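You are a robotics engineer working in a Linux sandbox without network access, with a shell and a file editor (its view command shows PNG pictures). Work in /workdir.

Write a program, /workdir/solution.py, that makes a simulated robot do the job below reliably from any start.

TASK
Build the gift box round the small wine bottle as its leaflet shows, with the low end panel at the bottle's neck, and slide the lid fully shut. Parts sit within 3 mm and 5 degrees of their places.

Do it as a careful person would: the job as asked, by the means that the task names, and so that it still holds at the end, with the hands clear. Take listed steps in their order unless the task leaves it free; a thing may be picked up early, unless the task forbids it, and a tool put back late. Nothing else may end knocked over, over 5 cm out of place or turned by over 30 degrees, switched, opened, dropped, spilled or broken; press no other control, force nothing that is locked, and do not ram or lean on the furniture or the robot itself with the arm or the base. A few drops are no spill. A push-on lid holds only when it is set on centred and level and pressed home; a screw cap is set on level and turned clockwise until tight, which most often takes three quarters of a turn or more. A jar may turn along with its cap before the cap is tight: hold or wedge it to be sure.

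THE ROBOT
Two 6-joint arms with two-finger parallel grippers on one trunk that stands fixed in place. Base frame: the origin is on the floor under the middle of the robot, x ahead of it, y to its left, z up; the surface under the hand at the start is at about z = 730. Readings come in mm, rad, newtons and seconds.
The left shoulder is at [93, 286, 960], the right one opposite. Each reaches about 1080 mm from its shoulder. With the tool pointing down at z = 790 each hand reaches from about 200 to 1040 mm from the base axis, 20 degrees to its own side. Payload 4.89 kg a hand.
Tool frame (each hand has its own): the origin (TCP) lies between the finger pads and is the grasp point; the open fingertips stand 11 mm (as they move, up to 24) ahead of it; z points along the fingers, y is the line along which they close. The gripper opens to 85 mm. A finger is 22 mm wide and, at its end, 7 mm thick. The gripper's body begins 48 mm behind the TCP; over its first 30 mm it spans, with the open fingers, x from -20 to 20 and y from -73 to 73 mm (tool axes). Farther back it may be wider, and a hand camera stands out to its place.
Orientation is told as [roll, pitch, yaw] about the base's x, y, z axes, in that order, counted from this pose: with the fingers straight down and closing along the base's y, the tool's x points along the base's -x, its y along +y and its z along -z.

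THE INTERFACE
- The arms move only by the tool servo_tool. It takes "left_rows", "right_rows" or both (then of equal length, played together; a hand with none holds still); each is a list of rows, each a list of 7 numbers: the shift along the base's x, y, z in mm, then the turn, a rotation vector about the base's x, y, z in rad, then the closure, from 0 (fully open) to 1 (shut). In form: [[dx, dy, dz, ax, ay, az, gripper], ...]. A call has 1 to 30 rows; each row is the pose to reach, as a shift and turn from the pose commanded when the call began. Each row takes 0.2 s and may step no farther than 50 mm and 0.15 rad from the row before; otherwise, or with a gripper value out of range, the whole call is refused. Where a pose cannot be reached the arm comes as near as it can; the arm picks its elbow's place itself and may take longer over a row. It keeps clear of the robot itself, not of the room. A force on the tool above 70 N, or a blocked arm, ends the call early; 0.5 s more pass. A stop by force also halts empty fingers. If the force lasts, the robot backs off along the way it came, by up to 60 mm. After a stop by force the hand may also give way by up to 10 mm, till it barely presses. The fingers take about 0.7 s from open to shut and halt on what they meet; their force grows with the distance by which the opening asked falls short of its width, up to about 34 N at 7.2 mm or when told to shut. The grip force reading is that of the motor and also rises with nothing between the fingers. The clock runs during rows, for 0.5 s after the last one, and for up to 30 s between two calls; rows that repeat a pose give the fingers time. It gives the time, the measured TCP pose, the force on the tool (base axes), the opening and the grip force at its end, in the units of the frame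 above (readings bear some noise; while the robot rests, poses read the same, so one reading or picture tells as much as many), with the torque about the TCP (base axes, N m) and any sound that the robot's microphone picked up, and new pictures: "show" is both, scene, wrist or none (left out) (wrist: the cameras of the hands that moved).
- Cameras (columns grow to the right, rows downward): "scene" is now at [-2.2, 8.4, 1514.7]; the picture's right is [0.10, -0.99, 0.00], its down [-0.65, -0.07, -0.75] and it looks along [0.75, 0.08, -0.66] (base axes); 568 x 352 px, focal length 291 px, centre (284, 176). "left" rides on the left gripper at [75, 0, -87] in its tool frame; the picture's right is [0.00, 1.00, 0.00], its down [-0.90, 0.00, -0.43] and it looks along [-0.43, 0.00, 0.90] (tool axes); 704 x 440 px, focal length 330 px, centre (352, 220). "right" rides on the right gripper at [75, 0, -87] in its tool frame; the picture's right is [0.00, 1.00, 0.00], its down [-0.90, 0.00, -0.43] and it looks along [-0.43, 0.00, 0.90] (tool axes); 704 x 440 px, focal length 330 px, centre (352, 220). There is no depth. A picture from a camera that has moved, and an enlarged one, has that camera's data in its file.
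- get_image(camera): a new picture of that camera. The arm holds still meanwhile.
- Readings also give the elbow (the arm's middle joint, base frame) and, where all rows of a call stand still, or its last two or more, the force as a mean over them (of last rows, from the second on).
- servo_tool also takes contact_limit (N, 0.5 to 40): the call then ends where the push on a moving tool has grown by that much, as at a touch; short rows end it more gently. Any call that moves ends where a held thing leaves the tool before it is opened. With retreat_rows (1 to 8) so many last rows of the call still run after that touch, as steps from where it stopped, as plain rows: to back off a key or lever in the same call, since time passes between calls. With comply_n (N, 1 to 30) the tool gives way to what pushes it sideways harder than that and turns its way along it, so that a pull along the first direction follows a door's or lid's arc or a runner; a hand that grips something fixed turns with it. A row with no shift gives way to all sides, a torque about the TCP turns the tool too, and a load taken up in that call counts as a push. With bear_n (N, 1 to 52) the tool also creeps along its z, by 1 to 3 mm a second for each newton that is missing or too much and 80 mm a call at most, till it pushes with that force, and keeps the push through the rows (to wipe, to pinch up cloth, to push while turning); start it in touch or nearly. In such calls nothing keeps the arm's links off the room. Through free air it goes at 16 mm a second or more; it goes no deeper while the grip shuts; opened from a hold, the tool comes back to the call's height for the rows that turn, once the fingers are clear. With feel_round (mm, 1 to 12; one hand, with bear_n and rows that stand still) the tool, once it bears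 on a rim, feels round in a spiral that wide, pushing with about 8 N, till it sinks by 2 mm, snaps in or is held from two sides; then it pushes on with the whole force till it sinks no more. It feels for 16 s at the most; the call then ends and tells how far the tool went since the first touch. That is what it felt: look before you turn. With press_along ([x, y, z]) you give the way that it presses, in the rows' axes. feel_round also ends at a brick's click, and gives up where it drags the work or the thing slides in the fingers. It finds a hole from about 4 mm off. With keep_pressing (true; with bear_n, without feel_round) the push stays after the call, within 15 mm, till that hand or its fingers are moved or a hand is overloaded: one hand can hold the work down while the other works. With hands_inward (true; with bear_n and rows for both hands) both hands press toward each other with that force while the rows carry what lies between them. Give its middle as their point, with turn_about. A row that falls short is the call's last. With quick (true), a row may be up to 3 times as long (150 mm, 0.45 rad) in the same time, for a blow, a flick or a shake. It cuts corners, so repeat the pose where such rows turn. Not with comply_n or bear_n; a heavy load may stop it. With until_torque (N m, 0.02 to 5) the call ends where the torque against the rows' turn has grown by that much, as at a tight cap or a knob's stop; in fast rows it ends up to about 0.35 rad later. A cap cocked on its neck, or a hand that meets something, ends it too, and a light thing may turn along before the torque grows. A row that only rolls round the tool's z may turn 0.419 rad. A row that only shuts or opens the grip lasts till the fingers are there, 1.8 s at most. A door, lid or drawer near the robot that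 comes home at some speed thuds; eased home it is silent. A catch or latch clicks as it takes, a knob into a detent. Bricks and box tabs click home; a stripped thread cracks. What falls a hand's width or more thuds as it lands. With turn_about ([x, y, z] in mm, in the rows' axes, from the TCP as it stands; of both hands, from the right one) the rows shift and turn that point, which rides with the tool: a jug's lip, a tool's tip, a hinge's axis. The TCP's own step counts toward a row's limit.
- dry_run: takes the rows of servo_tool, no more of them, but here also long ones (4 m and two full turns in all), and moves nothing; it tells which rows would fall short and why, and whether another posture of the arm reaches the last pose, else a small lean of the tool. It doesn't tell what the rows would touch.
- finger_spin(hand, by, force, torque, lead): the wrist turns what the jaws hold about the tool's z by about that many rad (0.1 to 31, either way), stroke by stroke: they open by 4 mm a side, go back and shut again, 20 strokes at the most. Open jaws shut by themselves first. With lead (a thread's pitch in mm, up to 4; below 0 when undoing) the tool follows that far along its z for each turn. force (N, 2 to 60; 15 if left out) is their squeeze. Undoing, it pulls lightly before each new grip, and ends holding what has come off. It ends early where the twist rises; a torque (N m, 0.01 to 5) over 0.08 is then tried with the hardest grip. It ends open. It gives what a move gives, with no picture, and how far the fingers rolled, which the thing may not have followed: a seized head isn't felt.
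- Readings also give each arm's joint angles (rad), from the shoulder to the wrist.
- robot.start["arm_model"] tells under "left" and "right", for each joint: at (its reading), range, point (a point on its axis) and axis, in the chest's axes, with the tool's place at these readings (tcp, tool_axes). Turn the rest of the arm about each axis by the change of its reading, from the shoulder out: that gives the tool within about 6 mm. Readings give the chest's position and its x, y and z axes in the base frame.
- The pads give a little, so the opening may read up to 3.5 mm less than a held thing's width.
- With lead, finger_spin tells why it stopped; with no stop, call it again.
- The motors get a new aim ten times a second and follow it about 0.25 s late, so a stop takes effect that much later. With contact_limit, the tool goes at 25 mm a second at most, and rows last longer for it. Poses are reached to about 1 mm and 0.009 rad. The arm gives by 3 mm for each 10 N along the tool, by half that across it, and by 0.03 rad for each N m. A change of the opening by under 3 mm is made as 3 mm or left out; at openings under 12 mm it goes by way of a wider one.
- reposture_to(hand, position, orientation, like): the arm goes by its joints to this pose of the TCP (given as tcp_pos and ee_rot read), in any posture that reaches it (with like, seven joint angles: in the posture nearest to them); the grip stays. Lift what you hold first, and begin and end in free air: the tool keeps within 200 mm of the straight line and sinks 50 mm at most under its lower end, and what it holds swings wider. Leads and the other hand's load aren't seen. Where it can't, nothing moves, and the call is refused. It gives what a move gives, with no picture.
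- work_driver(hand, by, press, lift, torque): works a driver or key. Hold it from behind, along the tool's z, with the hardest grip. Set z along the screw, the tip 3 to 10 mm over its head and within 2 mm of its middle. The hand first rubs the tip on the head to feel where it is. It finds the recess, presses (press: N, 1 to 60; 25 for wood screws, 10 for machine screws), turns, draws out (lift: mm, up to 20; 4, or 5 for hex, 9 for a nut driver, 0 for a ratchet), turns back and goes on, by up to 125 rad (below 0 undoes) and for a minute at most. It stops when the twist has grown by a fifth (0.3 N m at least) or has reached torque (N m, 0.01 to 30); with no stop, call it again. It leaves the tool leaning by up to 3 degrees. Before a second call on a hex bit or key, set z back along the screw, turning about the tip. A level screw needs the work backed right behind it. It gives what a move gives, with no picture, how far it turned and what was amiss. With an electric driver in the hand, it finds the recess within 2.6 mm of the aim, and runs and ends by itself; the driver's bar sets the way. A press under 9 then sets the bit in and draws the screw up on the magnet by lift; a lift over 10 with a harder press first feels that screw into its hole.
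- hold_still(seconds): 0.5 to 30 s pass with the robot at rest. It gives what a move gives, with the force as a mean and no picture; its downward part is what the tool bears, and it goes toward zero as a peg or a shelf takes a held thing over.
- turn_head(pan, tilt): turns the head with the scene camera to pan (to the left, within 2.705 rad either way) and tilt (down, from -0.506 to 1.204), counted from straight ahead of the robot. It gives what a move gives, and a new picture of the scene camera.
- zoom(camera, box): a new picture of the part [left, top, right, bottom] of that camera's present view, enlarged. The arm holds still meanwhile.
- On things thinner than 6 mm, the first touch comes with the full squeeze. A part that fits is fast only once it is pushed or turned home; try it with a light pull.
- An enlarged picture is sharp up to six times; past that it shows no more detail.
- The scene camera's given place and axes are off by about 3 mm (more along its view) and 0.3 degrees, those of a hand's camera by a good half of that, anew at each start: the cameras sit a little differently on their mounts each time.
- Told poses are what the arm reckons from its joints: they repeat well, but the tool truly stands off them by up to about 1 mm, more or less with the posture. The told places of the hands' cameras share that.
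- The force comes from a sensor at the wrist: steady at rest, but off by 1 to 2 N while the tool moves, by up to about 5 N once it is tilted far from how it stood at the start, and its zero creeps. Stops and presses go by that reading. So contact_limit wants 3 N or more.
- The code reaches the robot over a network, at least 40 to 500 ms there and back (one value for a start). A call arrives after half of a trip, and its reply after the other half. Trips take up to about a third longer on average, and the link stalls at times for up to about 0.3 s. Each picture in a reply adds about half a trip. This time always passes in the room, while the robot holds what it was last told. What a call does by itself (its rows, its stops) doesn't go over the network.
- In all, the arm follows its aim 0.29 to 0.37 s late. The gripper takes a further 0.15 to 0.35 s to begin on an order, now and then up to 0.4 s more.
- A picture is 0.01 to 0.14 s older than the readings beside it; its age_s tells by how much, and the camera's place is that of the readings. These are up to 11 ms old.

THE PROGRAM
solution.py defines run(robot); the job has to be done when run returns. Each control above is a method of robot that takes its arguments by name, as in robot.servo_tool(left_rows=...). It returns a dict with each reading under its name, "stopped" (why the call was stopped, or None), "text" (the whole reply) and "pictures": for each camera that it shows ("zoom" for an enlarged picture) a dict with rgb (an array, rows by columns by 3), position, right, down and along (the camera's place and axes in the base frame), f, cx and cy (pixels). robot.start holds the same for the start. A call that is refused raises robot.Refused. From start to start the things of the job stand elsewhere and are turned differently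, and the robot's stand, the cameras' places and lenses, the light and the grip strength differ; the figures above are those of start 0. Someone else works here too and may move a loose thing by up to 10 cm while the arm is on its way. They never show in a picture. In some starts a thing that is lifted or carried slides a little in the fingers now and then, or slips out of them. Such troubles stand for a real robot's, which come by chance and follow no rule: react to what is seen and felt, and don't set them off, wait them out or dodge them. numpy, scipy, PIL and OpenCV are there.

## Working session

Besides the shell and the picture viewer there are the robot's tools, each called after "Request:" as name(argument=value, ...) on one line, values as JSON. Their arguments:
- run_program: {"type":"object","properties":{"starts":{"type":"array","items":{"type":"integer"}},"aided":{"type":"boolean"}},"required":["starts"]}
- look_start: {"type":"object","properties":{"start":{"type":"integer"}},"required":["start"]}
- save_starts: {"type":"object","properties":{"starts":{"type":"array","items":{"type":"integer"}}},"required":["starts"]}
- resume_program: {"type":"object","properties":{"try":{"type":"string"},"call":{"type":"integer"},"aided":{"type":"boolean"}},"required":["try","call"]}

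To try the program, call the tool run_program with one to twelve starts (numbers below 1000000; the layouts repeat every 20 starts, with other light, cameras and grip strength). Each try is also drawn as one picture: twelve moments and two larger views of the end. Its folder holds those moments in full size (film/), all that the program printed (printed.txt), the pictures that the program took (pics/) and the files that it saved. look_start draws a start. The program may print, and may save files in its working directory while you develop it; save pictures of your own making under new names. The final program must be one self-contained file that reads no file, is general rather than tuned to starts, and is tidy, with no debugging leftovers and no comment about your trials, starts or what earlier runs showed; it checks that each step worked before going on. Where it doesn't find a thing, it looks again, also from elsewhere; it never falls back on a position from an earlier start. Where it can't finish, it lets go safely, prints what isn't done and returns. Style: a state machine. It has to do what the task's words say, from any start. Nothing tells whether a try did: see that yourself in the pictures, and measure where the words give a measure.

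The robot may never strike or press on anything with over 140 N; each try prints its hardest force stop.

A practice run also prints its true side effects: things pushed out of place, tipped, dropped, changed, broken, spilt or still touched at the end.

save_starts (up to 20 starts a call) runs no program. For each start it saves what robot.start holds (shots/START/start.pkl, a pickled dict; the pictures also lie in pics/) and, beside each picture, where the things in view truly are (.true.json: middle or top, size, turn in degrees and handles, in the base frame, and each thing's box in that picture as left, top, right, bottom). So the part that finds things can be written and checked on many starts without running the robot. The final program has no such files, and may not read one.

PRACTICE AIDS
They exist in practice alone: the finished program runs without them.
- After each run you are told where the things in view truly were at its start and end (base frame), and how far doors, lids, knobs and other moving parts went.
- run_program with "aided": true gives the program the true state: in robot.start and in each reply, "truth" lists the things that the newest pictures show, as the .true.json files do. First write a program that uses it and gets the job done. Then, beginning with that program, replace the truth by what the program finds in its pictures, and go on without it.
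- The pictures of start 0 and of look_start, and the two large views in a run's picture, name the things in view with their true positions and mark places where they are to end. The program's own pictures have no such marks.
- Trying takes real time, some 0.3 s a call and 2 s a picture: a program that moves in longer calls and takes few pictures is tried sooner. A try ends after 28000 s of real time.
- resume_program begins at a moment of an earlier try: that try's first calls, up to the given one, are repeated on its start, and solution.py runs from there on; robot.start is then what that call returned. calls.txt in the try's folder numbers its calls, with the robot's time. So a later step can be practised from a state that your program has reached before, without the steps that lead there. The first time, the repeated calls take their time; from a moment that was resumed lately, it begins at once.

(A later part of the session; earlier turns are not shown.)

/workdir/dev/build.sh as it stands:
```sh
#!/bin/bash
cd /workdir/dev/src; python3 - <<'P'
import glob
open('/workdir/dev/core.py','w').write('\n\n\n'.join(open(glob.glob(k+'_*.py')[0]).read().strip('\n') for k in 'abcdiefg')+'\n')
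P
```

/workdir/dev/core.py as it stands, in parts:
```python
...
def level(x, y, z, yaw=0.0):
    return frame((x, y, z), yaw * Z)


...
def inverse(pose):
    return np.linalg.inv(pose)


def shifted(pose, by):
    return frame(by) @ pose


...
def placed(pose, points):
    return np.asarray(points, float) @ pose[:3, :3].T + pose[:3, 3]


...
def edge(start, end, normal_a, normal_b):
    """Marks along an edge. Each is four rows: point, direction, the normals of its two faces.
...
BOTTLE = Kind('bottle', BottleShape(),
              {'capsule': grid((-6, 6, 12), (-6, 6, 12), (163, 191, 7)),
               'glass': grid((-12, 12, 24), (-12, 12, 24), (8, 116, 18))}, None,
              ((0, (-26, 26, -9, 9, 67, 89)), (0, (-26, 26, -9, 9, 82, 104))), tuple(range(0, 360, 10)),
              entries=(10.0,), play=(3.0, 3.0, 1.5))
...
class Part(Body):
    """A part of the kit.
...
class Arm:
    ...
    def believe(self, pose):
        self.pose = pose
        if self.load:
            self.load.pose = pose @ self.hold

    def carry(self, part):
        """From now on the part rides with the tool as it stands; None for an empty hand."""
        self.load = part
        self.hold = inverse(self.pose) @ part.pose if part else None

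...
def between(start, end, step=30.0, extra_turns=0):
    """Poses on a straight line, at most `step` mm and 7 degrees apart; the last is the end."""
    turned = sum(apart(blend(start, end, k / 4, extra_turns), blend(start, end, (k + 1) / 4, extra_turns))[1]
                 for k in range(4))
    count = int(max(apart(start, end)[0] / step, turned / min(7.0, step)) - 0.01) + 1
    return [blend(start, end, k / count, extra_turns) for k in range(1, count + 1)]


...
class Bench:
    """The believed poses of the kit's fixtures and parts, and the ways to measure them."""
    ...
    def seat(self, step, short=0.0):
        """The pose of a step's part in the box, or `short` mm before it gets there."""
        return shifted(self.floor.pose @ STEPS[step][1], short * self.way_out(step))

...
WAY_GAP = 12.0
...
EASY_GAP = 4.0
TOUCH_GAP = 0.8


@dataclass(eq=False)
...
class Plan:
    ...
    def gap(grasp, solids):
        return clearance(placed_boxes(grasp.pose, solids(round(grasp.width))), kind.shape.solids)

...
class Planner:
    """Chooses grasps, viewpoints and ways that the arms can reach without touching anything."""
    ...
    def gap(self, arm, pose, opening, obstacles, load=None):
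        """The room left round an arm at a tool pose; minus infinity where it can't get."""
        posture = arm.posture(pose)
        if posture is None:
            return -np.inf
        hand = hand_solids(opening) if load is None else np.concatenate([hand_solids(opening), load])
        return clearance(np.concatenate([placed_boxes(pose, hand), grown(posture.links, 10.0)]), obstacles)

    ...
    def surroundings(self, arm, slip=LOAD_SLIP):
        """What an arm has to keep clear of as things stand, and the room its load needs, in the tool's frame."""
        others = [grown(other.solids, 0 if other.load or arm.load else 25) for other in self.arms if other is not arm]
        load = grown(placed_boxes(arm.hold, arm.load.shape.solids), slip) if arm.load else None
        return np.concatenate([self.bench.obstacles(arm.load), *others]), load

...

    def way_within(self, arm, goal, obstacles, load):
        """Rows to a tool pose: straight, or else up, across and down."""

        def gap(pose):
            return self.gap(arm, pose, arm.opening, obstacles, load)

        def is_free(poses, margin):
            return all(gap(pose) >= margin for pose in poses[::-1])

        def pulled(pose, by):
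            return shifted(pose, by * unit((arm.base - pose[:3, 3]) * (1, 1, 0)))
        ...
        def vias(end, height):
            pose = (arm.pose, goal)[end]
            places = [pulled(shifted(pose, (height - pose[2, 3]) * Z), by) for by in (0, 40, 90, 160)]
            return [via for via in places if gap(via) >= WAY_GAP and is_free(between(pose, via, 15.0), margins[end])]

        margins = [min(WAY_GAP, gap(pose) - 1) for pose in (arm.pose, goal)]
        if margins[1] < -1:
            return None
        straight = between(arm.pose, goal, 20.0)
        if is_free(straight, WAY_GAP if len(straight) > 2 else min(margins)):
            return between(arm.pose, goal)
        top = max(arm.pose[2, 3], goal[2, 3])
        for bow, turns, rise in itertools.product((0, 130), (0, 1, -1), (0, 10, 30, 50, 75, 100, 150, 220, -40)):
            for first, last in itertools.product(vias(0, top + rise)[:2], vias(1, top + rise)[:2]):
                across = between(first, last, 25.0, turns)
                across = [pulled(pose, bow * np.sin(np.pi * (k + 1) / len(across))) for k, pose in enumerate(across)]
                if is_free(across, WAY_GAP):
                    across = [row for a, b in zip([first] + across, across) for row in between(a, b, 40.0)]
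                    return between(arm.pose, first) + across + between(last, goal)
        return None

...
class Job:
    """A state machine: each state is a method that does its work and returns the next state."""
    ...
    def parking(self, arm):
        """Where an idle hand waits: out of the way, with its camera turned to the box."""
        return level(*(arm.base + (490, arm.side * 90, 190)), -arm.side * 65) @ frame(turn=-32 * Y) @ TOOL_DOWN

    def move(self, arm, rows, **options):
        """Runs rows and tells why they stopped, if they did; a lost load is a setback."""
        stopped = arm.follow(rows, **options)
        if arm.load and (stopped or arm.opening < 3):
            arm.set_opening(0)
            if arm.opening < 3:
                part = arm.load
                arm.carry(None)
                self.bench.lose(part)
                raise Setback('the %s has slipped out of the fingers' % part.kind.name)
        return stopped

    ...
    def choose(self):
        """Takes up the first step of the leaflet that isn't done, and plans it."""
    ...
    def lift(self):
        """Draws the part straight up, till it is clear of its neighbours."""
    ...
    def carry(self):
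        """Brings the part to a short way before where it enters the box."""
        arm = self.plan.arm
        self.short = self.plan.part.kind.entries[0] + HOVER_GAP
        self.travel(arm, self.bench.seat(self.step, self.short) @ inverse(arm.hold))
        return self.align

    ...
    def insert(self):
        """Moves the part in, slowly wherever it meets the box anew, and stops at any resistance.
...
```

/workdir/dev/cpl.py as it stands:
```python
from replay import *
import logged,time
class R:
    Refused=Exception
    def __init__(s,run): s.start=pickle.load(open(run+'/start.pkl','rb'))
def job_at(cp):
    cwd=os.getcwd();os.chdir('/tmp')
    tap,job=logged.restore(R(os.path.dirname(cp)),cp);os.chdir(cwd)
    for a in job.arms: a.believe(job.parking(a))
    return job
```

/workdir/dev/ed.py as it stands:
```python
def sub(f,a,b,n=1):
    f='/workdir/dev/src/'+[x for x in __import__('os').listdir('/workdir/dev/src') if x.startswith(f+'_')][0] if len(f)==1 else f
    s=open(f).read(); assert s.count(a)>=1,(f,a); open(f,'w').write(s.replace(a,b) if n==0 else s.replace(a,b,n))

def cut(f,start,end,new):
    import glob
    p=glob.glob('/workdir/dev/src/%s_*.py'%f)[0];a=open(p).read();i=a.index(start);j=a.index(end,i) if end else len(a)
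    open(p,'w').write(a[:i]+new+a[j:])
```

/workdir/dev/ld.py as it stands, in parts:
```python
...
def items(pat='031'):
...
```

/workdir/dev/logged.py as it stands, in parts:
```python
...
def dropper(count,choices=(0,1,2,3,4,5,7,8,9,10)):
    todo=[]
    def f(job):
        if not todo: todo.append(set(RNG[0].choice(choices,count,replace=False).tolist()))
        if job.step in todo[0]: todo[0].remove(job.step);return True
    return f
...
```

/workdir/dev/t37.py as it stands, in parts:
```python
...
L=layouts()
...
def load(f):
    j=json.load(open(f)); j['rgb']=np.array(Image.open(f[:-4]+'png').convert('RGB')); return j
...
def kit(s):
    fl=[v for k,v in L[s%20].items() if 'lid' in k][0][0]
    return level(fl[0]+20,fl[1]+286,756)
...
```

```bash
cd /workdir/dev; cat t36.py | head -30; cat > t41.py <<'EOF'
from t37 import *
class R: pass
def setup(s):
    r=R();r.start=pickle.load(open('/workdir/shots/%d/start.pkl'%(s%20),'rb'));job=Job(r)
    for a in job.arms: a.believe(job.parking(a));a.aim=a.pose
    b=job.bench=Bench(kit(s));job.planner=Planner(b,job.arms);b.missing=[]
    lay=L[s%20];v=[v for k,v in lay.items() if 'wine' in k][0]
    if v[0][2]>800: b.parts.append(Part(BOTTLE,level(v[0][0],v[0][1],742)))
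    return job
def posts(s,show=True):
    job=setup(s);b=job.bench;out=[]
    for step in range(4):
        job.park=lambda a:None;job.choose();p=job.plan;arm=p.arm;part=p.part
        arm.believe(part.pose@level(0,0,0,p.twin)@p.grasp.pose);arm.opening=p.grasp.width;arm.aim=arm.pose;arm.carry(part)
        path=[]
        def move(a,rows,**o):
            for r in rows: a.believe(r);path.append(placed(inverse(b.board.pose),part.pose[:3,3]))
            a.aim=a.pose
        job.move=move;job.lift();n=len(path);job.carry();path=np.array(path)
        out.append(path)
        if show: print(s,step,arm.name,'lift',n,'rows',len(path)-n,'zmax %.0f xmin %.0f'%(path[:,2].max(),path[:,0].min()),' '.join('%d,%d,%d'%tuple(q) for q in path[n-1::max(1,(len(path)-n)//8)]))
        arm.carry(None);part.step=step;part.pose=b.seat(step);arm.believe(job.parking(arm));arm.opening=85
    return out
if __name__=='__main__':
    for s in map(int,sys.argv[1:]): posts(s)
EOF
OMP_NUM_THREADS=1 python3 t41.py 2 7 16 0
```

```text
from dd import *
import cpl,time,sys
print()
for a in sys.argv[1:]:
    job=cpl.job_at(f'/workdir/runs/{a}.pkl');b=job.bench;P=job.planner;b.parts+=b.missing;b.missing=[];step=b.next_step();kind=STEPS[step][0]
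    for p in [p for p in b.parts if p.kind is kind and p.step is None]:
        t=time.time();pl=P.plan(p,step) or P.plan_fetch(p,step) or P.plan_shove(p,step)
        print(a,p.middle,pl and (pl.arm.name,round(pl.cost,1),pl.grasp.pose[:3,3],pl.grasp.pose[:3,2],pl.grasp.width,pl.direct,pl.shove),round(time.time()-t,1))
2 0 left lift 8 rows 28 zmax 40 xmin -130 -130,-215,40 -116,-190,40 -95,-152,40 -74,-115,40 -53,-78,40 -32,-41,40 -11,-3,40 10,33,40 31,70,40 52,108,40
2 1 right lift 8 rows 28 zmax 40 xmin -130 -130,-265,40 -116,-252,40 -95,-234,40 -74,-216,40 -53,-198,40 -32,-180,40 -11,-162,40 10,-144,40 31,-126,40 52,-108,40
2 2 right lift 8 rows 20 zmax 40 xmin -130 -129,-315,40 -125,-291,40 -116,-244,40 -108,-197,40 -99,-150,40 -90,-103,40 -82,-56,40 -73,-9,40 -65,37,40 -56,84,40 -52,108,29
2 3 right lift 8 rows 28 zmax 40 xmin -130 -130,-365,40 -124,-345,40 -115,-315,40 -106,-285,40 -97,-256,40 -88,-226,40 -79,-196,40 -70,-167,40 -61,-137,40 -52,-108,40
7 0 left lift 8 rows 23 zmax 115 xmin -130 -130,-265,39 -130,-265,89 -119,-243,114 -97,-199,114 -75,-155,114 -54,-112,114 -32,-68,114 -11,-24,114 9,19,114 30,63,114 52,108,114 52,108,58
7 1 right lift 8 rows 15 zmax 40 xmin -130 -130,-214,40 -130,-214,40 -115,-207,40 -101,-199,40 -87,-191,40 -73,-182,40 -59,-174,40 -45,-166,40 -31,-158,40 -17,-149,40 -3,-141,40 10,-133,40 24,-124,40 38,-116,40 52,-108,40 52,-108,29
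7 2 left lift 8 rows 20 zmax 40 xmin -130 -130,-315,39 -125,-291,39 -117,-244,39 -108,-197,39 -99,-150,39 -91,-103,39 -82,-56,39 -73,-9,39 -65,37,39 -56,84,39 -52,108,29
7 3 right lift 8 rows 28 zmax 40 xmin -130 -130,-365,40 -124,-345,40 -115,-315,40 -106,-285,40 -97,-256,40 -88,-226,40 -79,-196,40 -70,-167,40 -61,-137,40 -52,-108,40
16 0 right lift 8 rows 28 zmax 40 xmin -130 -130,-215,40 -116,-190,40 -95,-152,40 -74,-115,40 -53,-78,40 -32,-41,40 -11,-3,40 10,33,40 31,70,40 52,108,40
16 1 right lift 8 rows 28 zmax 40 xmin -130 -130,-265,40 -116,-252,40 -95,-234,40 -74,-216,40 -53,-198,40 -32,-180,40 -11,-162,40 10,-144,40 31,-126,40 52,-108,40
16 2 right lift 8 rows 20 zmax 40 xmin -130 -129,-315,40 -125,-291,40 -116,-244,40 -108,-197,40 -99,-150,40 -90,-103,40 -82,-56,40 -73,-9,40 -65,37,40 -56,84,40 -52,108,29
16 3 right lift 8 rows 28 zmax 40 xmin -130 -130,-365,40 -124,-345,40 -115,-315,40 -106,-285,40 -97,-256,40 -88,-226,40 -79,-196,40 -70,-167,40 -61,-137,40 -52,-108,40
0 0 left lift 8 rows 28 zmax 40 xmin -130 -130,-215,40 -116,-190,40 -95,-152,40 -74,-115,40 -53,-78,40 -32,-41,40 -11,-3,40 10,33,40 31,70,40 52,108,40
0 1 right lift 8 rows 28 zmax 40 xmin -130 -129,-265,40 -116,-253,40 -95,-236,40 -74,-219,40 -53,-201,40 -31,-183,40 -10,-165,40 10,-146,39 31,-127,40 52,-108,40
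0 2 left lift 8 rows 20 zmax 40 xmin -130 -130,-315,40 -125,-291,40 -117,-244,40 -108,-197,40 -99,-150,40 -91,-103,40 -82,-56,40 -73,-9,40 -65,37,40 -56,84,40 -52,108,29
0 3 right lift 8 rows 28 zmax 40 xmin -130 -130,-365,40 -124,-345,40 -115,-315,40 -106,-285,40 -97,-256,40 -88,-226,40 -79,-196,40 -70,-167,40 -61,-137,40 -52,-108,40
```

```bash
cd /workdir; for d in runs/0[345]*; do [ -f $d/log.txt ] || continue; grep -q FORCED $d/log.txt && continue; awk -v d=$(basename $d) '/^[a-z]/{st=$1" "$3} /   plan/{pl=$0} /^ +! .*left the tool/{row=$0} /slipped out/{sub(/.*stopped in row/,"",row); printf "%s %s row%s | %s", d, st, substr(row,1,4), $0; want=1; next} want&&/locate 4/{sub(/.*locate 4/,""); print substr($0,1,70); want=0}' $d/log.txt; done | sed 's/ SETBACK the//; s/has slipped out of the fingers//; s/  */ /g' | cut -c1-150
```

```text
034_start126 lift 7 row 7 ( | side panel side panel [785.3 220.4 784.6] [0. 0. 1.] -90 233.81 14.8s
034_start126 lift 8 row 8 ( | side panel side panel [840. 220.3 784.5] [0. 0. 1.] -90 273.92 11.6s
036_start31417 carry 2 row 11 | corner post corner post [ 684. -186.7 783.8] [-0. -0. 1.] -90 222.63 9.4s
036_start31417 carry 4 row 8 ( | foot cradle foot cradle [709.1 39.1 756.9] [0.1 1. 0. ] 175 251.59 4.3s
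036_start7001 carry 0 row 7 ( | corner post corner post [620.3 -69.8 797.8] [0. 0. 1.] 15 183.34 8.7s
036_start7001 carry 5 row 20 | neck cradle neck cradle [681.1 75.5 782.6] [-0.3 0. 1. ] 180 51.82 3.8s
040_start40003 carry 3 row 16 | corner post corner post [646.2 -71.3 751. ] [ 0.1 1. -0. ] -2 274.04 14.7s
040_start40007 carry 2 row 11 | corner post corner post [783.4 -89.3 783.8] [-0. -0. 1.] -91 223.73 10.4s
040_start40013 carry 3 row 29 | corner post corner post [ 582.6 -173.6 751. ] [-1. 0.3 0. ] -82 211.38 14.8s
052_start70026 carry 2 row 8 ( | corner post corner post [ 670.3 -310.7 797.7] [-0. -0. 1.] -90 223.63 16.0s
052_start70141 carry 2 row 14 | corner post corner post [655.5 84.5 751. ] [-0. 1. 0.] -151 202.55 9.4s
052_start70141 carry 3 row 15 | corner post corner post [ 635.7 -137.8 783.8] [ 0. -0. 1.] -104 181.72 23.9s
052_start70141 lift 10 row 9 ( | low end panel low end panel [675.3 484.4 778.8] [ 0. -0. 1.] 90 169.57 11.1s
```

```bash
cd /workdir/dev; python3 - <<'EOF'
from ed import *
sub('f',"TOUCH_GAP = 0.8\n","TOUCH_GAP = 0.8\nCARRYING_LANE = -45.0\n")
sub('f','''    def way_within(self, arm, goal, obstacles, load):
        """Rows to a tool pose: straight, or else up, across and down."""
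''','''    def kept_in(self, arm, rows):
        """Rows bent so that a load keeps well in from the table's front edge; none if it does so anyway."""
        board = self.bench.board.pose
        middles = placed(inverse(board), [placed(pose @ arm.hold, arm.load.shape.middle) for pose in rows])
        counts = np.arange(1, len(rows) + 1)
        bends = np.clip(CARRYING_LANE - middles[:, 0], 0, 18 * np.minimum(counts, len(rows) - counts))
        return [shifted(pose, bend * board[:3, 0]) for pose, bend in zip(rows, bends) if bends.max() > 15]

    def way_within(self, arm, goal, obstacles, load):
        """Rows to a tool pose: more or less straight, or else up, across and down."""
''')
sub('f','''        straight = between(arm.pose, goal, 20.0)
        if is_free(''','''        straight = between(arm.pose, goal, 20.0)
        if arm.load and (bent := self.kept_in(arm, straight)) and is_free(bent, WAY_GAP):
            return bent
        if is_free(''')
EOF
bash build.sh; awk 'length>120' core.py; OMP_NUM_THREADS=1 python3 t41.py 2 7 16 0 10 3 | cut -c1-200; grep -n -A32 "def dropper" logged.py
```

```text
2 0 left lift 8 rows 28 zmax 40 xmin -130 -130,-215,40 -116,-190,40 -95,-152,40 -74,-115,40 -53,-78,40 -32,-41,40 -11,-3,40 10,33,40 31,70,40 52,108,40
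2 1 right lift 8 rows 28 zmax 40 xmin -130 -130,-265,40 -116,-252,40 -95,-234,40 -74,-216,40 -53,-198,40 -32,-180,40 -11,-162,40 10,-144,40 31,-126,40 52,-108,40
2 2 right lift 8 rows 20 zmax 40 xmin -130 -129,-315,40 -125,-291,40 -116,-244,40 -108,-197,40 -99,-150,40 -90,-103,40 -82,-56,40 -73,-9,40 -65,37,40 -56,84,40 -52,108,29
2 3 right lift 8 rows 28 zmax 40 xmin -130 -130,-365,40 -124,-345,40 -115,-315,40 -106,-285,40 -97,-256,40 -88,-226,40 -79,-196,40 -70,-167,40 -61,-137,40 -52,-108,40
7 0 left lift 8 rows 23 zmax 115 xmin -130 -130,-265,39 -130,-265,89 -119,-243,114 -97,-199,114 -75,-155,114 -54,-112,114 -32,-68,114 -11,-24,114 9,19,114 30,63,114 52,108,114 52,108,58
7 1 right lift 8 rows 15 zmax 40 xmin -130 -130,-214,40 -130,-214,40 -115,-207,40 -101,-199,40 -87,-191,40 -73,-182,40 -59,-174,40 -45,-166,40 -31,-158,40 -17,-149,40 -3,-141,40 10,-133,40 24,-124,40 
7 2 left lift 8 rows 20 zmax 40 xmin -130 -130,-315,39 -125,-291,39 -117,-244,39 -108,-197,39 -99,-150,39 -91,-103,39 -82,-56,39 -73,-9,39 -65,37,39 -56,84,39 -52,108,29
7 3 right lift 8 rows 28 zmax 40 xmin -130 -130,-365,40 -124,-345,40 -115,-315,40 -106,-285,40 -97,-256,40 -88,-226,40 -79,-196,40 -70,-167,40 -61,-137,40 -52,-108,40
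16 0 right lift 8 rows 28 zmax 40 xmin -130 -130,-215,40 -116,-190,40 -95,-152,40 -74,-115,40 -53,-78,40 -32,-41,40 -11,-3,40 10,33,40 31,70,40 52,108,40
16 1 right lift 8 rows 28 zmax 40 xmin -130 -130,-265,40 -116,-252,40 -95,-234,40 -74,-216,40 -53,-198,40 -32,-180,40 -11,-162,40 10,-144,40 31,-126,40 52,-108,40
16 2 right lift 8 rows 20 zmax 40 xmin -130 -129,-315,40 -125,-291,40 -116,-244,40 -108,-197,40 -99,-150,40 -90,-103,40 -82,-56,40 -73,-9,40 -65,37,40 -56,84,40 -52,108,29
16 3 right lift 8 rows 28 zmax 40 xmin -130 -130,-365,40 -124,-345,40 -115,-315,40 -106,-285,40 -97,-256,40 -88,-226,40 -79,-196,40 -70,-167,40 -61,-137,40 -52,-108,40
0 0 left lift 8 rows 28 zmax 40 xmin -130 -130,-215,40 -116,-190,40 -95,-152,40 -74,-115,40 -53,-78,40 -32,-41,40 -11,-3,40 10,33,40 31,70,40 52,108,40
0 1 right lift 8 rows 28 zmax 40 xmin -130 -129,-265,40 -116,-253,40 -95,-236,40 -74,-219,40 -53,-201,40 -31,-183,40 -10,-165,40 10,-146,39 31,-127,40 52,-108,40
0 2 left lift 8 rows 20 zmax 40 xmin -130 -130,-315,40 -125,-291,40 -117,-244,40 -108,-197,40 -99,-150,40 -91,-103,40 -82,-56,40 -73,-9,40 -65,37,40 -56,84,40 -52,108,29
0 3 right lift 8 rows 28 zmax 40 xmin -130 -130,-365,40 -124,-345,40 -115,-315,40 -106,-285,40 -97,-256,40 -88,-226,40 -79,-196,40 -70,-167,40 -61,-137,40 -52,-108,40
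10 0 left lift 8 rows 23 zmax 115 xmin -130 -130,-265,39 -130,-265,89 -118,-243,114 -97,-199,114 -75,-156,114 -53,-112,114 -32,-68,114 -11,-24,114 9,19,114 30,63,114 52,108,114 52,108,58
10 1 right lift 8 rows 15 zmax 40 xmin -130 -130,-214,40 -130,-214,40 -115,-206,40 -101,-198,40 -87,-190,40 -73,-182,40 -59,-174,40 -45,-166,40 -31,-158,40 -17,-149,40 -3,-141,40 10,-133,40 24,-124,40
10 2 right lift 8 rows 20 zmax 40 xmin -130 -130,-315,39 -125,-291,39 -117,-244,39 -108,-197,39 -99,-150,39 -91,-103,39 -82,-56,39 -73,-9,39 -65,37,39 -56,84,39 -52,108,29
10 3 right lift 8 rows 28 zmax 40 xmin -130 -130,-365,40 -124,-345,40 -115,-315,40 -106,-285,40 -97,-256,40 -88,-226,40 -79,-196,40 -70,-167,40 -61,-137,40 -52,-108,40
3 0 left lift 8 rows 28 zmax 40 xmin -130 -130,-215,40 -116,-190,40 -95,-152,40 -74,-115,40 -53,-78,40 -32,-41,40 -11,-3,40 10,33,40 31,70,40 52,108,40
3 1 right lift 8 rows 28 zmax 40 xmin -130 -130,-265,40 -116,-252,40 -95,-234,40 -74,-216,40 -53,-198,40 -32,-180,40 -11,-162,40 10,-144,40 31,-126,40 52,-107,40
3 2 left lift 8 rows 20 zmax 40 xmin -130 -129,-315,40 -125,-291,40 -116,-244,40 -108,-197,40 -99,-150,40 -90,-103,40 -82,-56,40 -73,-9,40 -65,37,40 -56,84,40 -52,108,29
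3 3 right lift 8 rows 28 zmax 40 xmin -130 -130,-365,40 -124,-345,40 -115,-315,40 -106,-285,40 -97,-256,40 -88,-226,40 -79,-196,40 -70,-167,40 -61,-137,40 -52,-108,40
104:def dropper(count,choices=(0,1,2,3,4,5,7,8,9,10)):
105-    todo=[]
106-    def f(job):
107-        if not todo: todo.append(set(RNG[0].choice(choices,count,replace=False).tolist()))
108-        if job.step in todo[0]: todo[0].remove(job.step);return True
109-    return f
110-def run(robot,stop=None,cp=None,drops=None,seed=0):
111-    if cp: tap,job=restore(robot,cp)
112-    else:
113-        tap=Tap(robot);job=Job(tap);pickle.dump(dict(robot.start),open('start.pkl','wb'))
114-    t0=time.time();JOB[0]=job;RNG[0]=np.random.default_rng(seed+int(np.sum(tap.start['pictures']['scene']['rgb'])))
115-    def w(n):
116-        f=getattr(job,n)
117-        def g():
118-            if stop and stop(job,n): return None
119-            log(f'{n} step {job.step} call {tap.n} t {tap.t:.0f} real {time.time()-t0:.0f}')
120-            if n=='choose': save(job,tap.n)
121-            if n in('choose','insert','find_grooves','finish') and tap.truth:
122-                log('   T',*[f"{t['name'].split()[-1]}{t['centre']}y{t['yaw']}t{t['tilt']}" for t in tap.truth if 'wine bottle' in t['name'] or 'floor' in t['name']])
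123-            try:
124-                if n=='carry' and drops and drops(job): force_drop(job,tap)
125-                r=f()
126-            except (Setback,robot.Refused) as e: log('  SETBACK',e);raise
127-            if n=='choose' and r and r.__name__ in('approach','shove') and job.plan.grasp:
128-                p=job.plan;log('   plan',p.part.kind.name,p.arm.name,'cost',round(p.cost,1),p.grasp.pose[:3,3],p.grasp.pose[:3,2],'w',p.grasp.width,p.opening,p.direct,p.shove if p.shove is not None else '')
129-            if n=='insert': log('   short',round(job.short,1))
130-            if n=='grip': log('   opening',job.plan.arm.opening)
131-            if n=='inspect': pass
132-            return r
133-        g.__name__=n;setattr(job,n,g)
134-    for n in STATES:
135-        if hasattr(job,n): w(n)
136-    job.run();print('setbacks',job.setbacks,'real',round(time.time()-t0))
```

```bash
cd /workdir/dev; cat > /tmp/dbg.py <<'EOF'
import sys;sys.path.insert(0,'/workdir/dev')
from t41 import *
k=Planner.kept_in
def ki(s,arm,rows):
    b=k(s,arm,rows);o,l=s.surroundings(arm)
    print(len(b),[round(float(s.gap(arm,p,arm.opening,o,l)),1) for p in b]);return b
Planner.kept_in=ki
posts(2,False)
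EOF
OMP_NUM_THREADS=1 python3 /tmp/dbg.py; grep -n -A22 "def force_drop" logged.py; grep -n "kept_in" core.py
```

```text
26 [19.6, 11.7, 11.3, 10.9, 10.5, 10.1, 17.3, 17.3, 16.9, 16.5, 16.1, 15.7, 15.2, 14.8, 14.4, 14.0, 13.6, 13.2, 12.8, 12.4, 12.0, 11.6, 11.2, 10.8, 10.4, 10.0]
26 [19.6, 11.7, 11.3, 10.9, 10.5, 10.1, 9.7, 9.3, 8.9, 8.5, 8.1, 7.7, 7.2, 6.8, 6.4, 6.0, 5.6, 5.2, 4.8, 5.4, 11.5, 11.6, 11.2, 10.8, 10.4, 10.0]
22 [20.0, 11.5, 11.1, 10.6, 10.1, 9.6, 9.2, 8.7, 15.0, 15.7, 15.2, 14.8, 14.3, 13.8, 13.3, 12.9, 12.4, 11.9, 11.4, 11.0, 10.5, 10.0]
26 [20.1, 11.7, 11.3, 10.9, 10.5, 10.1, 9.7, 9.3, 8.9, 8.5, -inf, -inf, 7.2, 6.8, 6.4, 6.0, 5.6, 5.2, 4.8, 4.4, 4.0, 3.6, 10.7, 10.8, 10.4, 10.0]
92:def force_drop(job,tap,far=None):
93-    arm=job.plan.arm;rng=RNG[0];part=arm.load
94-    goal=job.bench.seat(job.step,part.kind.entries[0]+HOVER_GAP)@inverse(arm.hold)
95-    rows=job.planner.way(arm,goal) or [arm.aim];k=max(1,int(len(rows)*rng.uniform(.1,.95)))
96-    if k>20: arm.follow(rows[:k-5]);rows=rows[k-5:];k=5
97-    rows=rows[:k+2];cl=1-(arm.opening+9)/85
98-    R=[[*(p[:3,3]-arm.aim[:3,3]),*np.radians(turn_between(arm.aim,p)),1.0 if i<k-2 else max(cl,0)] for i,p in enumerate(rows+rows[-1:]*3)]
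99-    r=arm.robot.servo_tool(**{arm.name+'_rows':np.array(R).tolist()},show='none');arm.read(r);arm.aim=rows[-1] if not r['stopped'] else arm.pose
100-    log('   FORCED DROP',part.kind.name,k,placed(inverse(job.bench.board.pose),part.middle))
101-    arm.asked=0.0
102-    job.move(arm,[arm.aim]*5)
103-    raise Setback('forced drop did not fall')
104-def dropper(count,choices=(0,1,2,3,4,5,7,8,9,10)):
105-    todo=[]
106-    def f(job):
107-        if not todo: todo.append(set(RNG[0].choice(choices,count,replace=False).tolist()))
108-        if job.step in todo[0]: todo[0].remove(job.step);return True
109-    return f
110-def run(robot,stop=None,cp=None,drops=None,seed=0):
111-    if cp: tap,job=restore(robot,cp)
112-    else:
113-        tap=Tap(robot);job=Job(tap);pickle.dump(dict(robot.start),open('start.pkl','wb'))
114-    t0=time.time();JOB[0]=job;RNG[0]=np.random.default_rng(seed+int(np.sum(tap.start['pictures']['scene']['rgb'])))
1664:    def kept_in(self, arm, rows):
1694:        if arm.load and (bent := self.kept_in(arm, straight)) and is_free(bent, WAY_GAP):
```

```bash
cd /workdir/dev; python3 - <<'EOF'
from ed import *
cut('f','    def kept_in(self','    def way_within','''    def kept_in(self, arm, rows):
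        """Rows bent so that a load keeps well in from the table's front edge."""
        board = self.bench.board.pose
        middles = placed(inverse(board), [placed(pose @ arm.hold, arm.load.shape.middle) for pose in rows])
        counts = np.arange(1, len(rows) + 1)
        bends = np.clip(CARRYING_LANE - middles[:, 0], 0, 18 * np.minimum(counts, len(rows) - counts))
        return [shifted(pose, bend * board[:3, 0]) for pose, bend in zip(rows, bends)]

''')
sub('f','''        if arm.load and (bent := self.kept_in(arm, straight)) and is_free(bent, WAY_GAP):
            return bent
''','')
sub('f','more or less straight','straight')
sub('f','''                if is_free(across, WAY_GAP):
                    across = [row''','''                if is_free(across, WAY_GAP):
                    if arm.load and is_free(bent := self.kept_in(arm, across), WAY_GAP):
                        across = bent
                    across = [row''')
EOF
bash build.sh; awk 'length>120' core.py; OMP_NUM_THREADS=1 python3 t41.py 2 7 16 0 | cut -c1-170;  OMP_NUM_THREADS=1 python3 t41.py `seq 0 19` | awk '{print $1,$2,$3,$7,$9,$13,$14}' | paste - - - - 
```

```text
2 0 left lift 8 rows 28 zmax 40 xmin -130 -130,-215,40 -80,-190,40 -45,-152,40 -45,-115,40 -45,-78,40 -32,-41,40 -11,-3,40 10,33,40 31,70,40 52,108,40
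2 1 right lift 8 rows 28 zmax 40 xmin -130 -130,-265,40 -80,-252,40 -45,-234,40 -45,-216,40 -45,-198,40 -32,-180,40 -11,-162,40 10,-144,40 31,-126,40 52,-108,40
2 2 right lift 8 rows 20 zmax 40 xmin -130 -129,-315,40 -107,-291,40 -62,-244,40 -45,-197,40 -45,-150,40 -45,-103,40 -45,-56,40 -45,-9,40 -45,37,40 -45,84,40 -52,108,29
2 3 right lift 8 rows 28 zmax 40 xmin -130 -130,-365,40 -88,-345,40 -45,-315,40 -45,-285,40 -45,-256,40 -45,-226,40 -45,-196,40 -45,-167,40 -45,-137,40 -52,-108,40
7 0 left lift 8 rows 23 zmax 115 xmin -130 -130,-265,39 -130,-265,89 -101,-243,114 -45,-199,114 -45,-155,114 -45,-112,114 -32,-68,114 -11,-24,114 9,19,114 30,63,114 52,10
7 1 right lift 8 rows 15 zmax 40 xmin -130 -130,-214,40 -130,-214,40 -97,-207,40 -65,-199,40 -45,-191,40 -45,-182,40 -45,-174,40 -45,-166,40 -31,-158,40 -17,-149,40 -3,-1
7 2 left lift 8 rows 20 zmax 40 xmin -130 -130,-315,39 -107,-291,39 -63,-244,39 -45,-197,39 -45,-150,39 -45,-103,39 -45,-56,39 -45,-9,39 -45,37,39 -45,84,39 -52,108,29
7 3 right lift 8 rows 28 zmax 40 xmin -130 -130,-365,40 -88,-345,40 -45,-315,40 -45,-285,40 -45,-256,40 -45,-226,40 -45,-196,40 -45,-167,40 -45,-137,40 -52,-108,40
16 0 right lift 8 rows 28 zmax 40 xmin -130 -130,-215,40 -80,-190,40 -45,-152,40 -45,-115,40 -45,-78,40 -32,-41,40 -11,-3,40 10,33,40 31,70,40 52,108,40
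16 1 right lift 8 rows 28 zmax 40 xmin -130 -130,-265,40 -80,-252,40 -45,-234,40 -45,-216,40 -45,-198,40 -32,-180,40 -11,-162,40 10,-144,40 31,-126,40 52,-108,40
16 2 right lift 8 rows 20 zmax 40 xmin -130 -129,-315,40 -107,-291,40 -62,-244,40 -45,-197,40 -45,-150,40 -45,-103,40 -45,-56,40 -45,-9,40 -45,37,40 -45,84,40 -52,108,29
16 3 right lift 8 rows 28 zmax 40 xmin -130 -130,-365,40 -88,-345,40 -45,-315,40 -45,-285,40 -45,-256,40 -45,-226,40 -45,-196,40 -45,-167,40 -45,-137,40 -52,-108,40
0 0 left lift 8 rows 28 zmax 40 xmin -130 -130,-215,40 -80,-190,40 -45,-152,40 -45,-115,40 -45,-78,40 -32,-41,40 -11,-3,40 10,33,40 31,70,40 52,108,40
0 1 right lift 8 rows 28 zmax 40 xmin -130 -129,-265,40 -80,-253,40 -45,-236,40 -45,-219,40 -45,-201,40 -31,-183,40 -10,-165,40 10,-146,39 31,-127,40 52,-108,40
0 2 left lift 8 rows 20 zmax 40 xmin -130 -130,-315,40 -107,-291,40 -63,-244,40 -45,-197,40 -45,-150,40 -45,-103,40 -45,-56,40 -45,-9,40 -45,37,40 -45,84,40 -52,108,29
0 3 right lift 8 rows 28 zmax 40 xmin -130 -130,-365,40 -88,-345,40 -45,-315,40 -45,-285,40 -45,-256,40 -45,-226,40 -45,-196,40 -45,-167,40 -45,-137,40 -52,-108,40
0 0 left 28 40 -80,-190,40 -45,-152,40	0 1 right 28 40 -80,-253,40 -45,-236,40	0 2 left 20 40 -107,-291,40 -63,-244,40	0 3 right 28 40 -88,-345,40 -45,-315,40
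1 0 left 28 40 -80,-190,40 -45,-152,40	1 1 right 28 40 -80,-252,40 -45,-234,40	1 2 left 20 40 -107,-291,40 -62,-244,40	1 3 right 28 40 -88,-345,40 -45,-315,40
2 0 left 28 40 -80,-190,40 -45,-152,40	2 1 right 28 40 -80,-252,40 -45,-234,40	2 2 right 20 40 -107,-291,40 -62,-244,40	2 3 right 28 40 -88,-345,40 -45,-315,40
3 0 left 28 40 -80,-190,40 -45,-152,40	3 1 right 28 40 -80,-252,40 -45,-234,40	3 2 left 20 40 -107,-291,40 -62,-244,40	3 3 right 28 40 -88,-345,40 -45,-315,40
4 0 left 28 40 -80,-190,40 -45,-152,40	4 1 right 28 40 -80,-252,40 -45,-234,40	4 2 right 20 40 -107,-291,40 -62,-244,40	4 3 right 28 40 -88,-345,40 -45,-315,40
5 0 right 28 40 -80,-190,40 -45,-152,40	5 1 right 28 40 -80,-252,40 -45,-234,40	5 2 right 20 40 -107,-291,40 -62,-244,40	5 3 right 28 40 -88,-345,40 -45,-315,40
6 0 right 28 40 -79,-190,40 -45,-153,40	6 1 right 28 40 -80,-252,40 -45,-234,40	6 2 right 20 40 -107,-291,40 -62,-244,40	6 3 right 28 40 -88,-345,40 -45,-315,40
7 0 left 23 115 -130,-265,89 -101,-243,114	7 1 right 15 40 -130,-214,40 -97,-207,40	7 2 left 20 40 -107,-291,39 -63,-244,39	7 3 right 28 40 -88,-345,40 -45,-315,40
8 0 left 28 40 -80,-190,40 -45,-152,40	8 1 right 28 40 -80,-252,40 -45,-234,40	8 2 right 20 40 -107,-291,39 -62,-244,39	8 3 right 28 40 -88,-345,40 -45,-315,40
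9 0 left 28 40 -80,-190,40 -45,-152,40	9 1 right 28 40 -80,-252,40 -45,-234,40	9 2 right 20 40 -107,-291,40 -62,-244,40	9 3 right 28 40 -88,-345,40 -45,-315,40
10 0 left 23 115 -130,-265,89 -100,-243,114	10 1 right 15 40 -130,-214,40 -97,-206,40	10 2 right 20 40 -107,-291,39 -63,-244,39	10 3 right 28 40 -88,-345,40 -45,-315,40
11 0 left 28 40 -80,-190,40 -45,-152,40	11 1 right 28 40 -80,-252,40 -45,-234,40	11 2 right 20 40 -107,-291,40 -62,-244,40	11 3 right 28 40 -88,-345,40 -45,-315,40
12 0 left 28 40 -80,-190,40 -45,-152,40	12 1 right 28 40 -80,-253,40 -45,-235,40	12 2 right 20 40 -107,-291,40 -63,-244,40	12 3 right 28 40 -88,-345,40 -45,-315,40
13 0 right 28 40 -80,-190,40 -45,-152,40	13 1 right 28 40 -80,-252,40 -45,-234,40	13 2 right 20 40 -107,-291,40 -62,-244,40	13 3 right 28 40 -88,-345,40 -45,-315,40
14 0 right 28 40 -79,-190,40 -45,-153,40	14 1 right 28 40 -80,-252,40 -45,-234,40	14 2 right 20 40 -107,-291,40 -62,-244,40	14 3 right 28 40 -88,-345,40 -45,-315,40
15 0 right 28 40 -80,-190,40 -45,-152,40	15 1 right 28 40 -80,-252,40 -45,-234,40	15 2 right 20 40 -107,-291,40 -62,-244,40	15 3 right 28 40 -88,-345,40 -45,-315,40
16 0 right 28 40 -80,-190,40 -45,-152,40	16 1 right 28 40 -80,-252,40 -45,-234,40	16 2 right 20 40 -107,-291,40 -62,-244,40	16 3 right 28 40 -88,-345,40 -45,-315,40
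17 0 left 28 40 -79,-190,40 -45,-153,40	17 1 right 28 40 -80,-252,40 -45,-234,40	17 2 right 20 40 -107,-291,40 -62,-244,40	17 3 right 28 40 -88,-345,40 -45,-315,40
18 0 right 28 40 -79,-190,40 -45,-153,40	18 1 right 28 40 -80,-252,40 -45,-234,40	18 2 right 20 40 -107,-291,40 -62,-244,40	18 3 right 28 40 -88,-345,40 -45,-315,40
19 0 left 28 40 -79,-190,40 -45,-153,40	19 1 right 28 40 -80,-252,40 -45,-234,40	19 2 right 20 40 -107,-291,40 -62,-244,40	19 3 right 28 40 -88,-345,40 -45,-315,40
```

```bash
cd /workdir; sed -i 's/int(len(rows)\*rng.uniform(.1,.95))/int(len(rows)*rng.uniform(*SPAN))/; s/^def force_drop/SPAN=[.1,.95]\ndef force_drop/' dev/logged.py; cat > solution.py <<'EOF'
import sys; sys.path.insert(0,'/workdir/dev'); import logged
def run(robot):
    logged.SPAN[:]=[.15,.7]
    logged.run(robot, lambda job,n: job.setbacks[job.step]>12, drops=logged.dropper(2,(0,1,2,3)))
EOF
```

```text
(no output)
```

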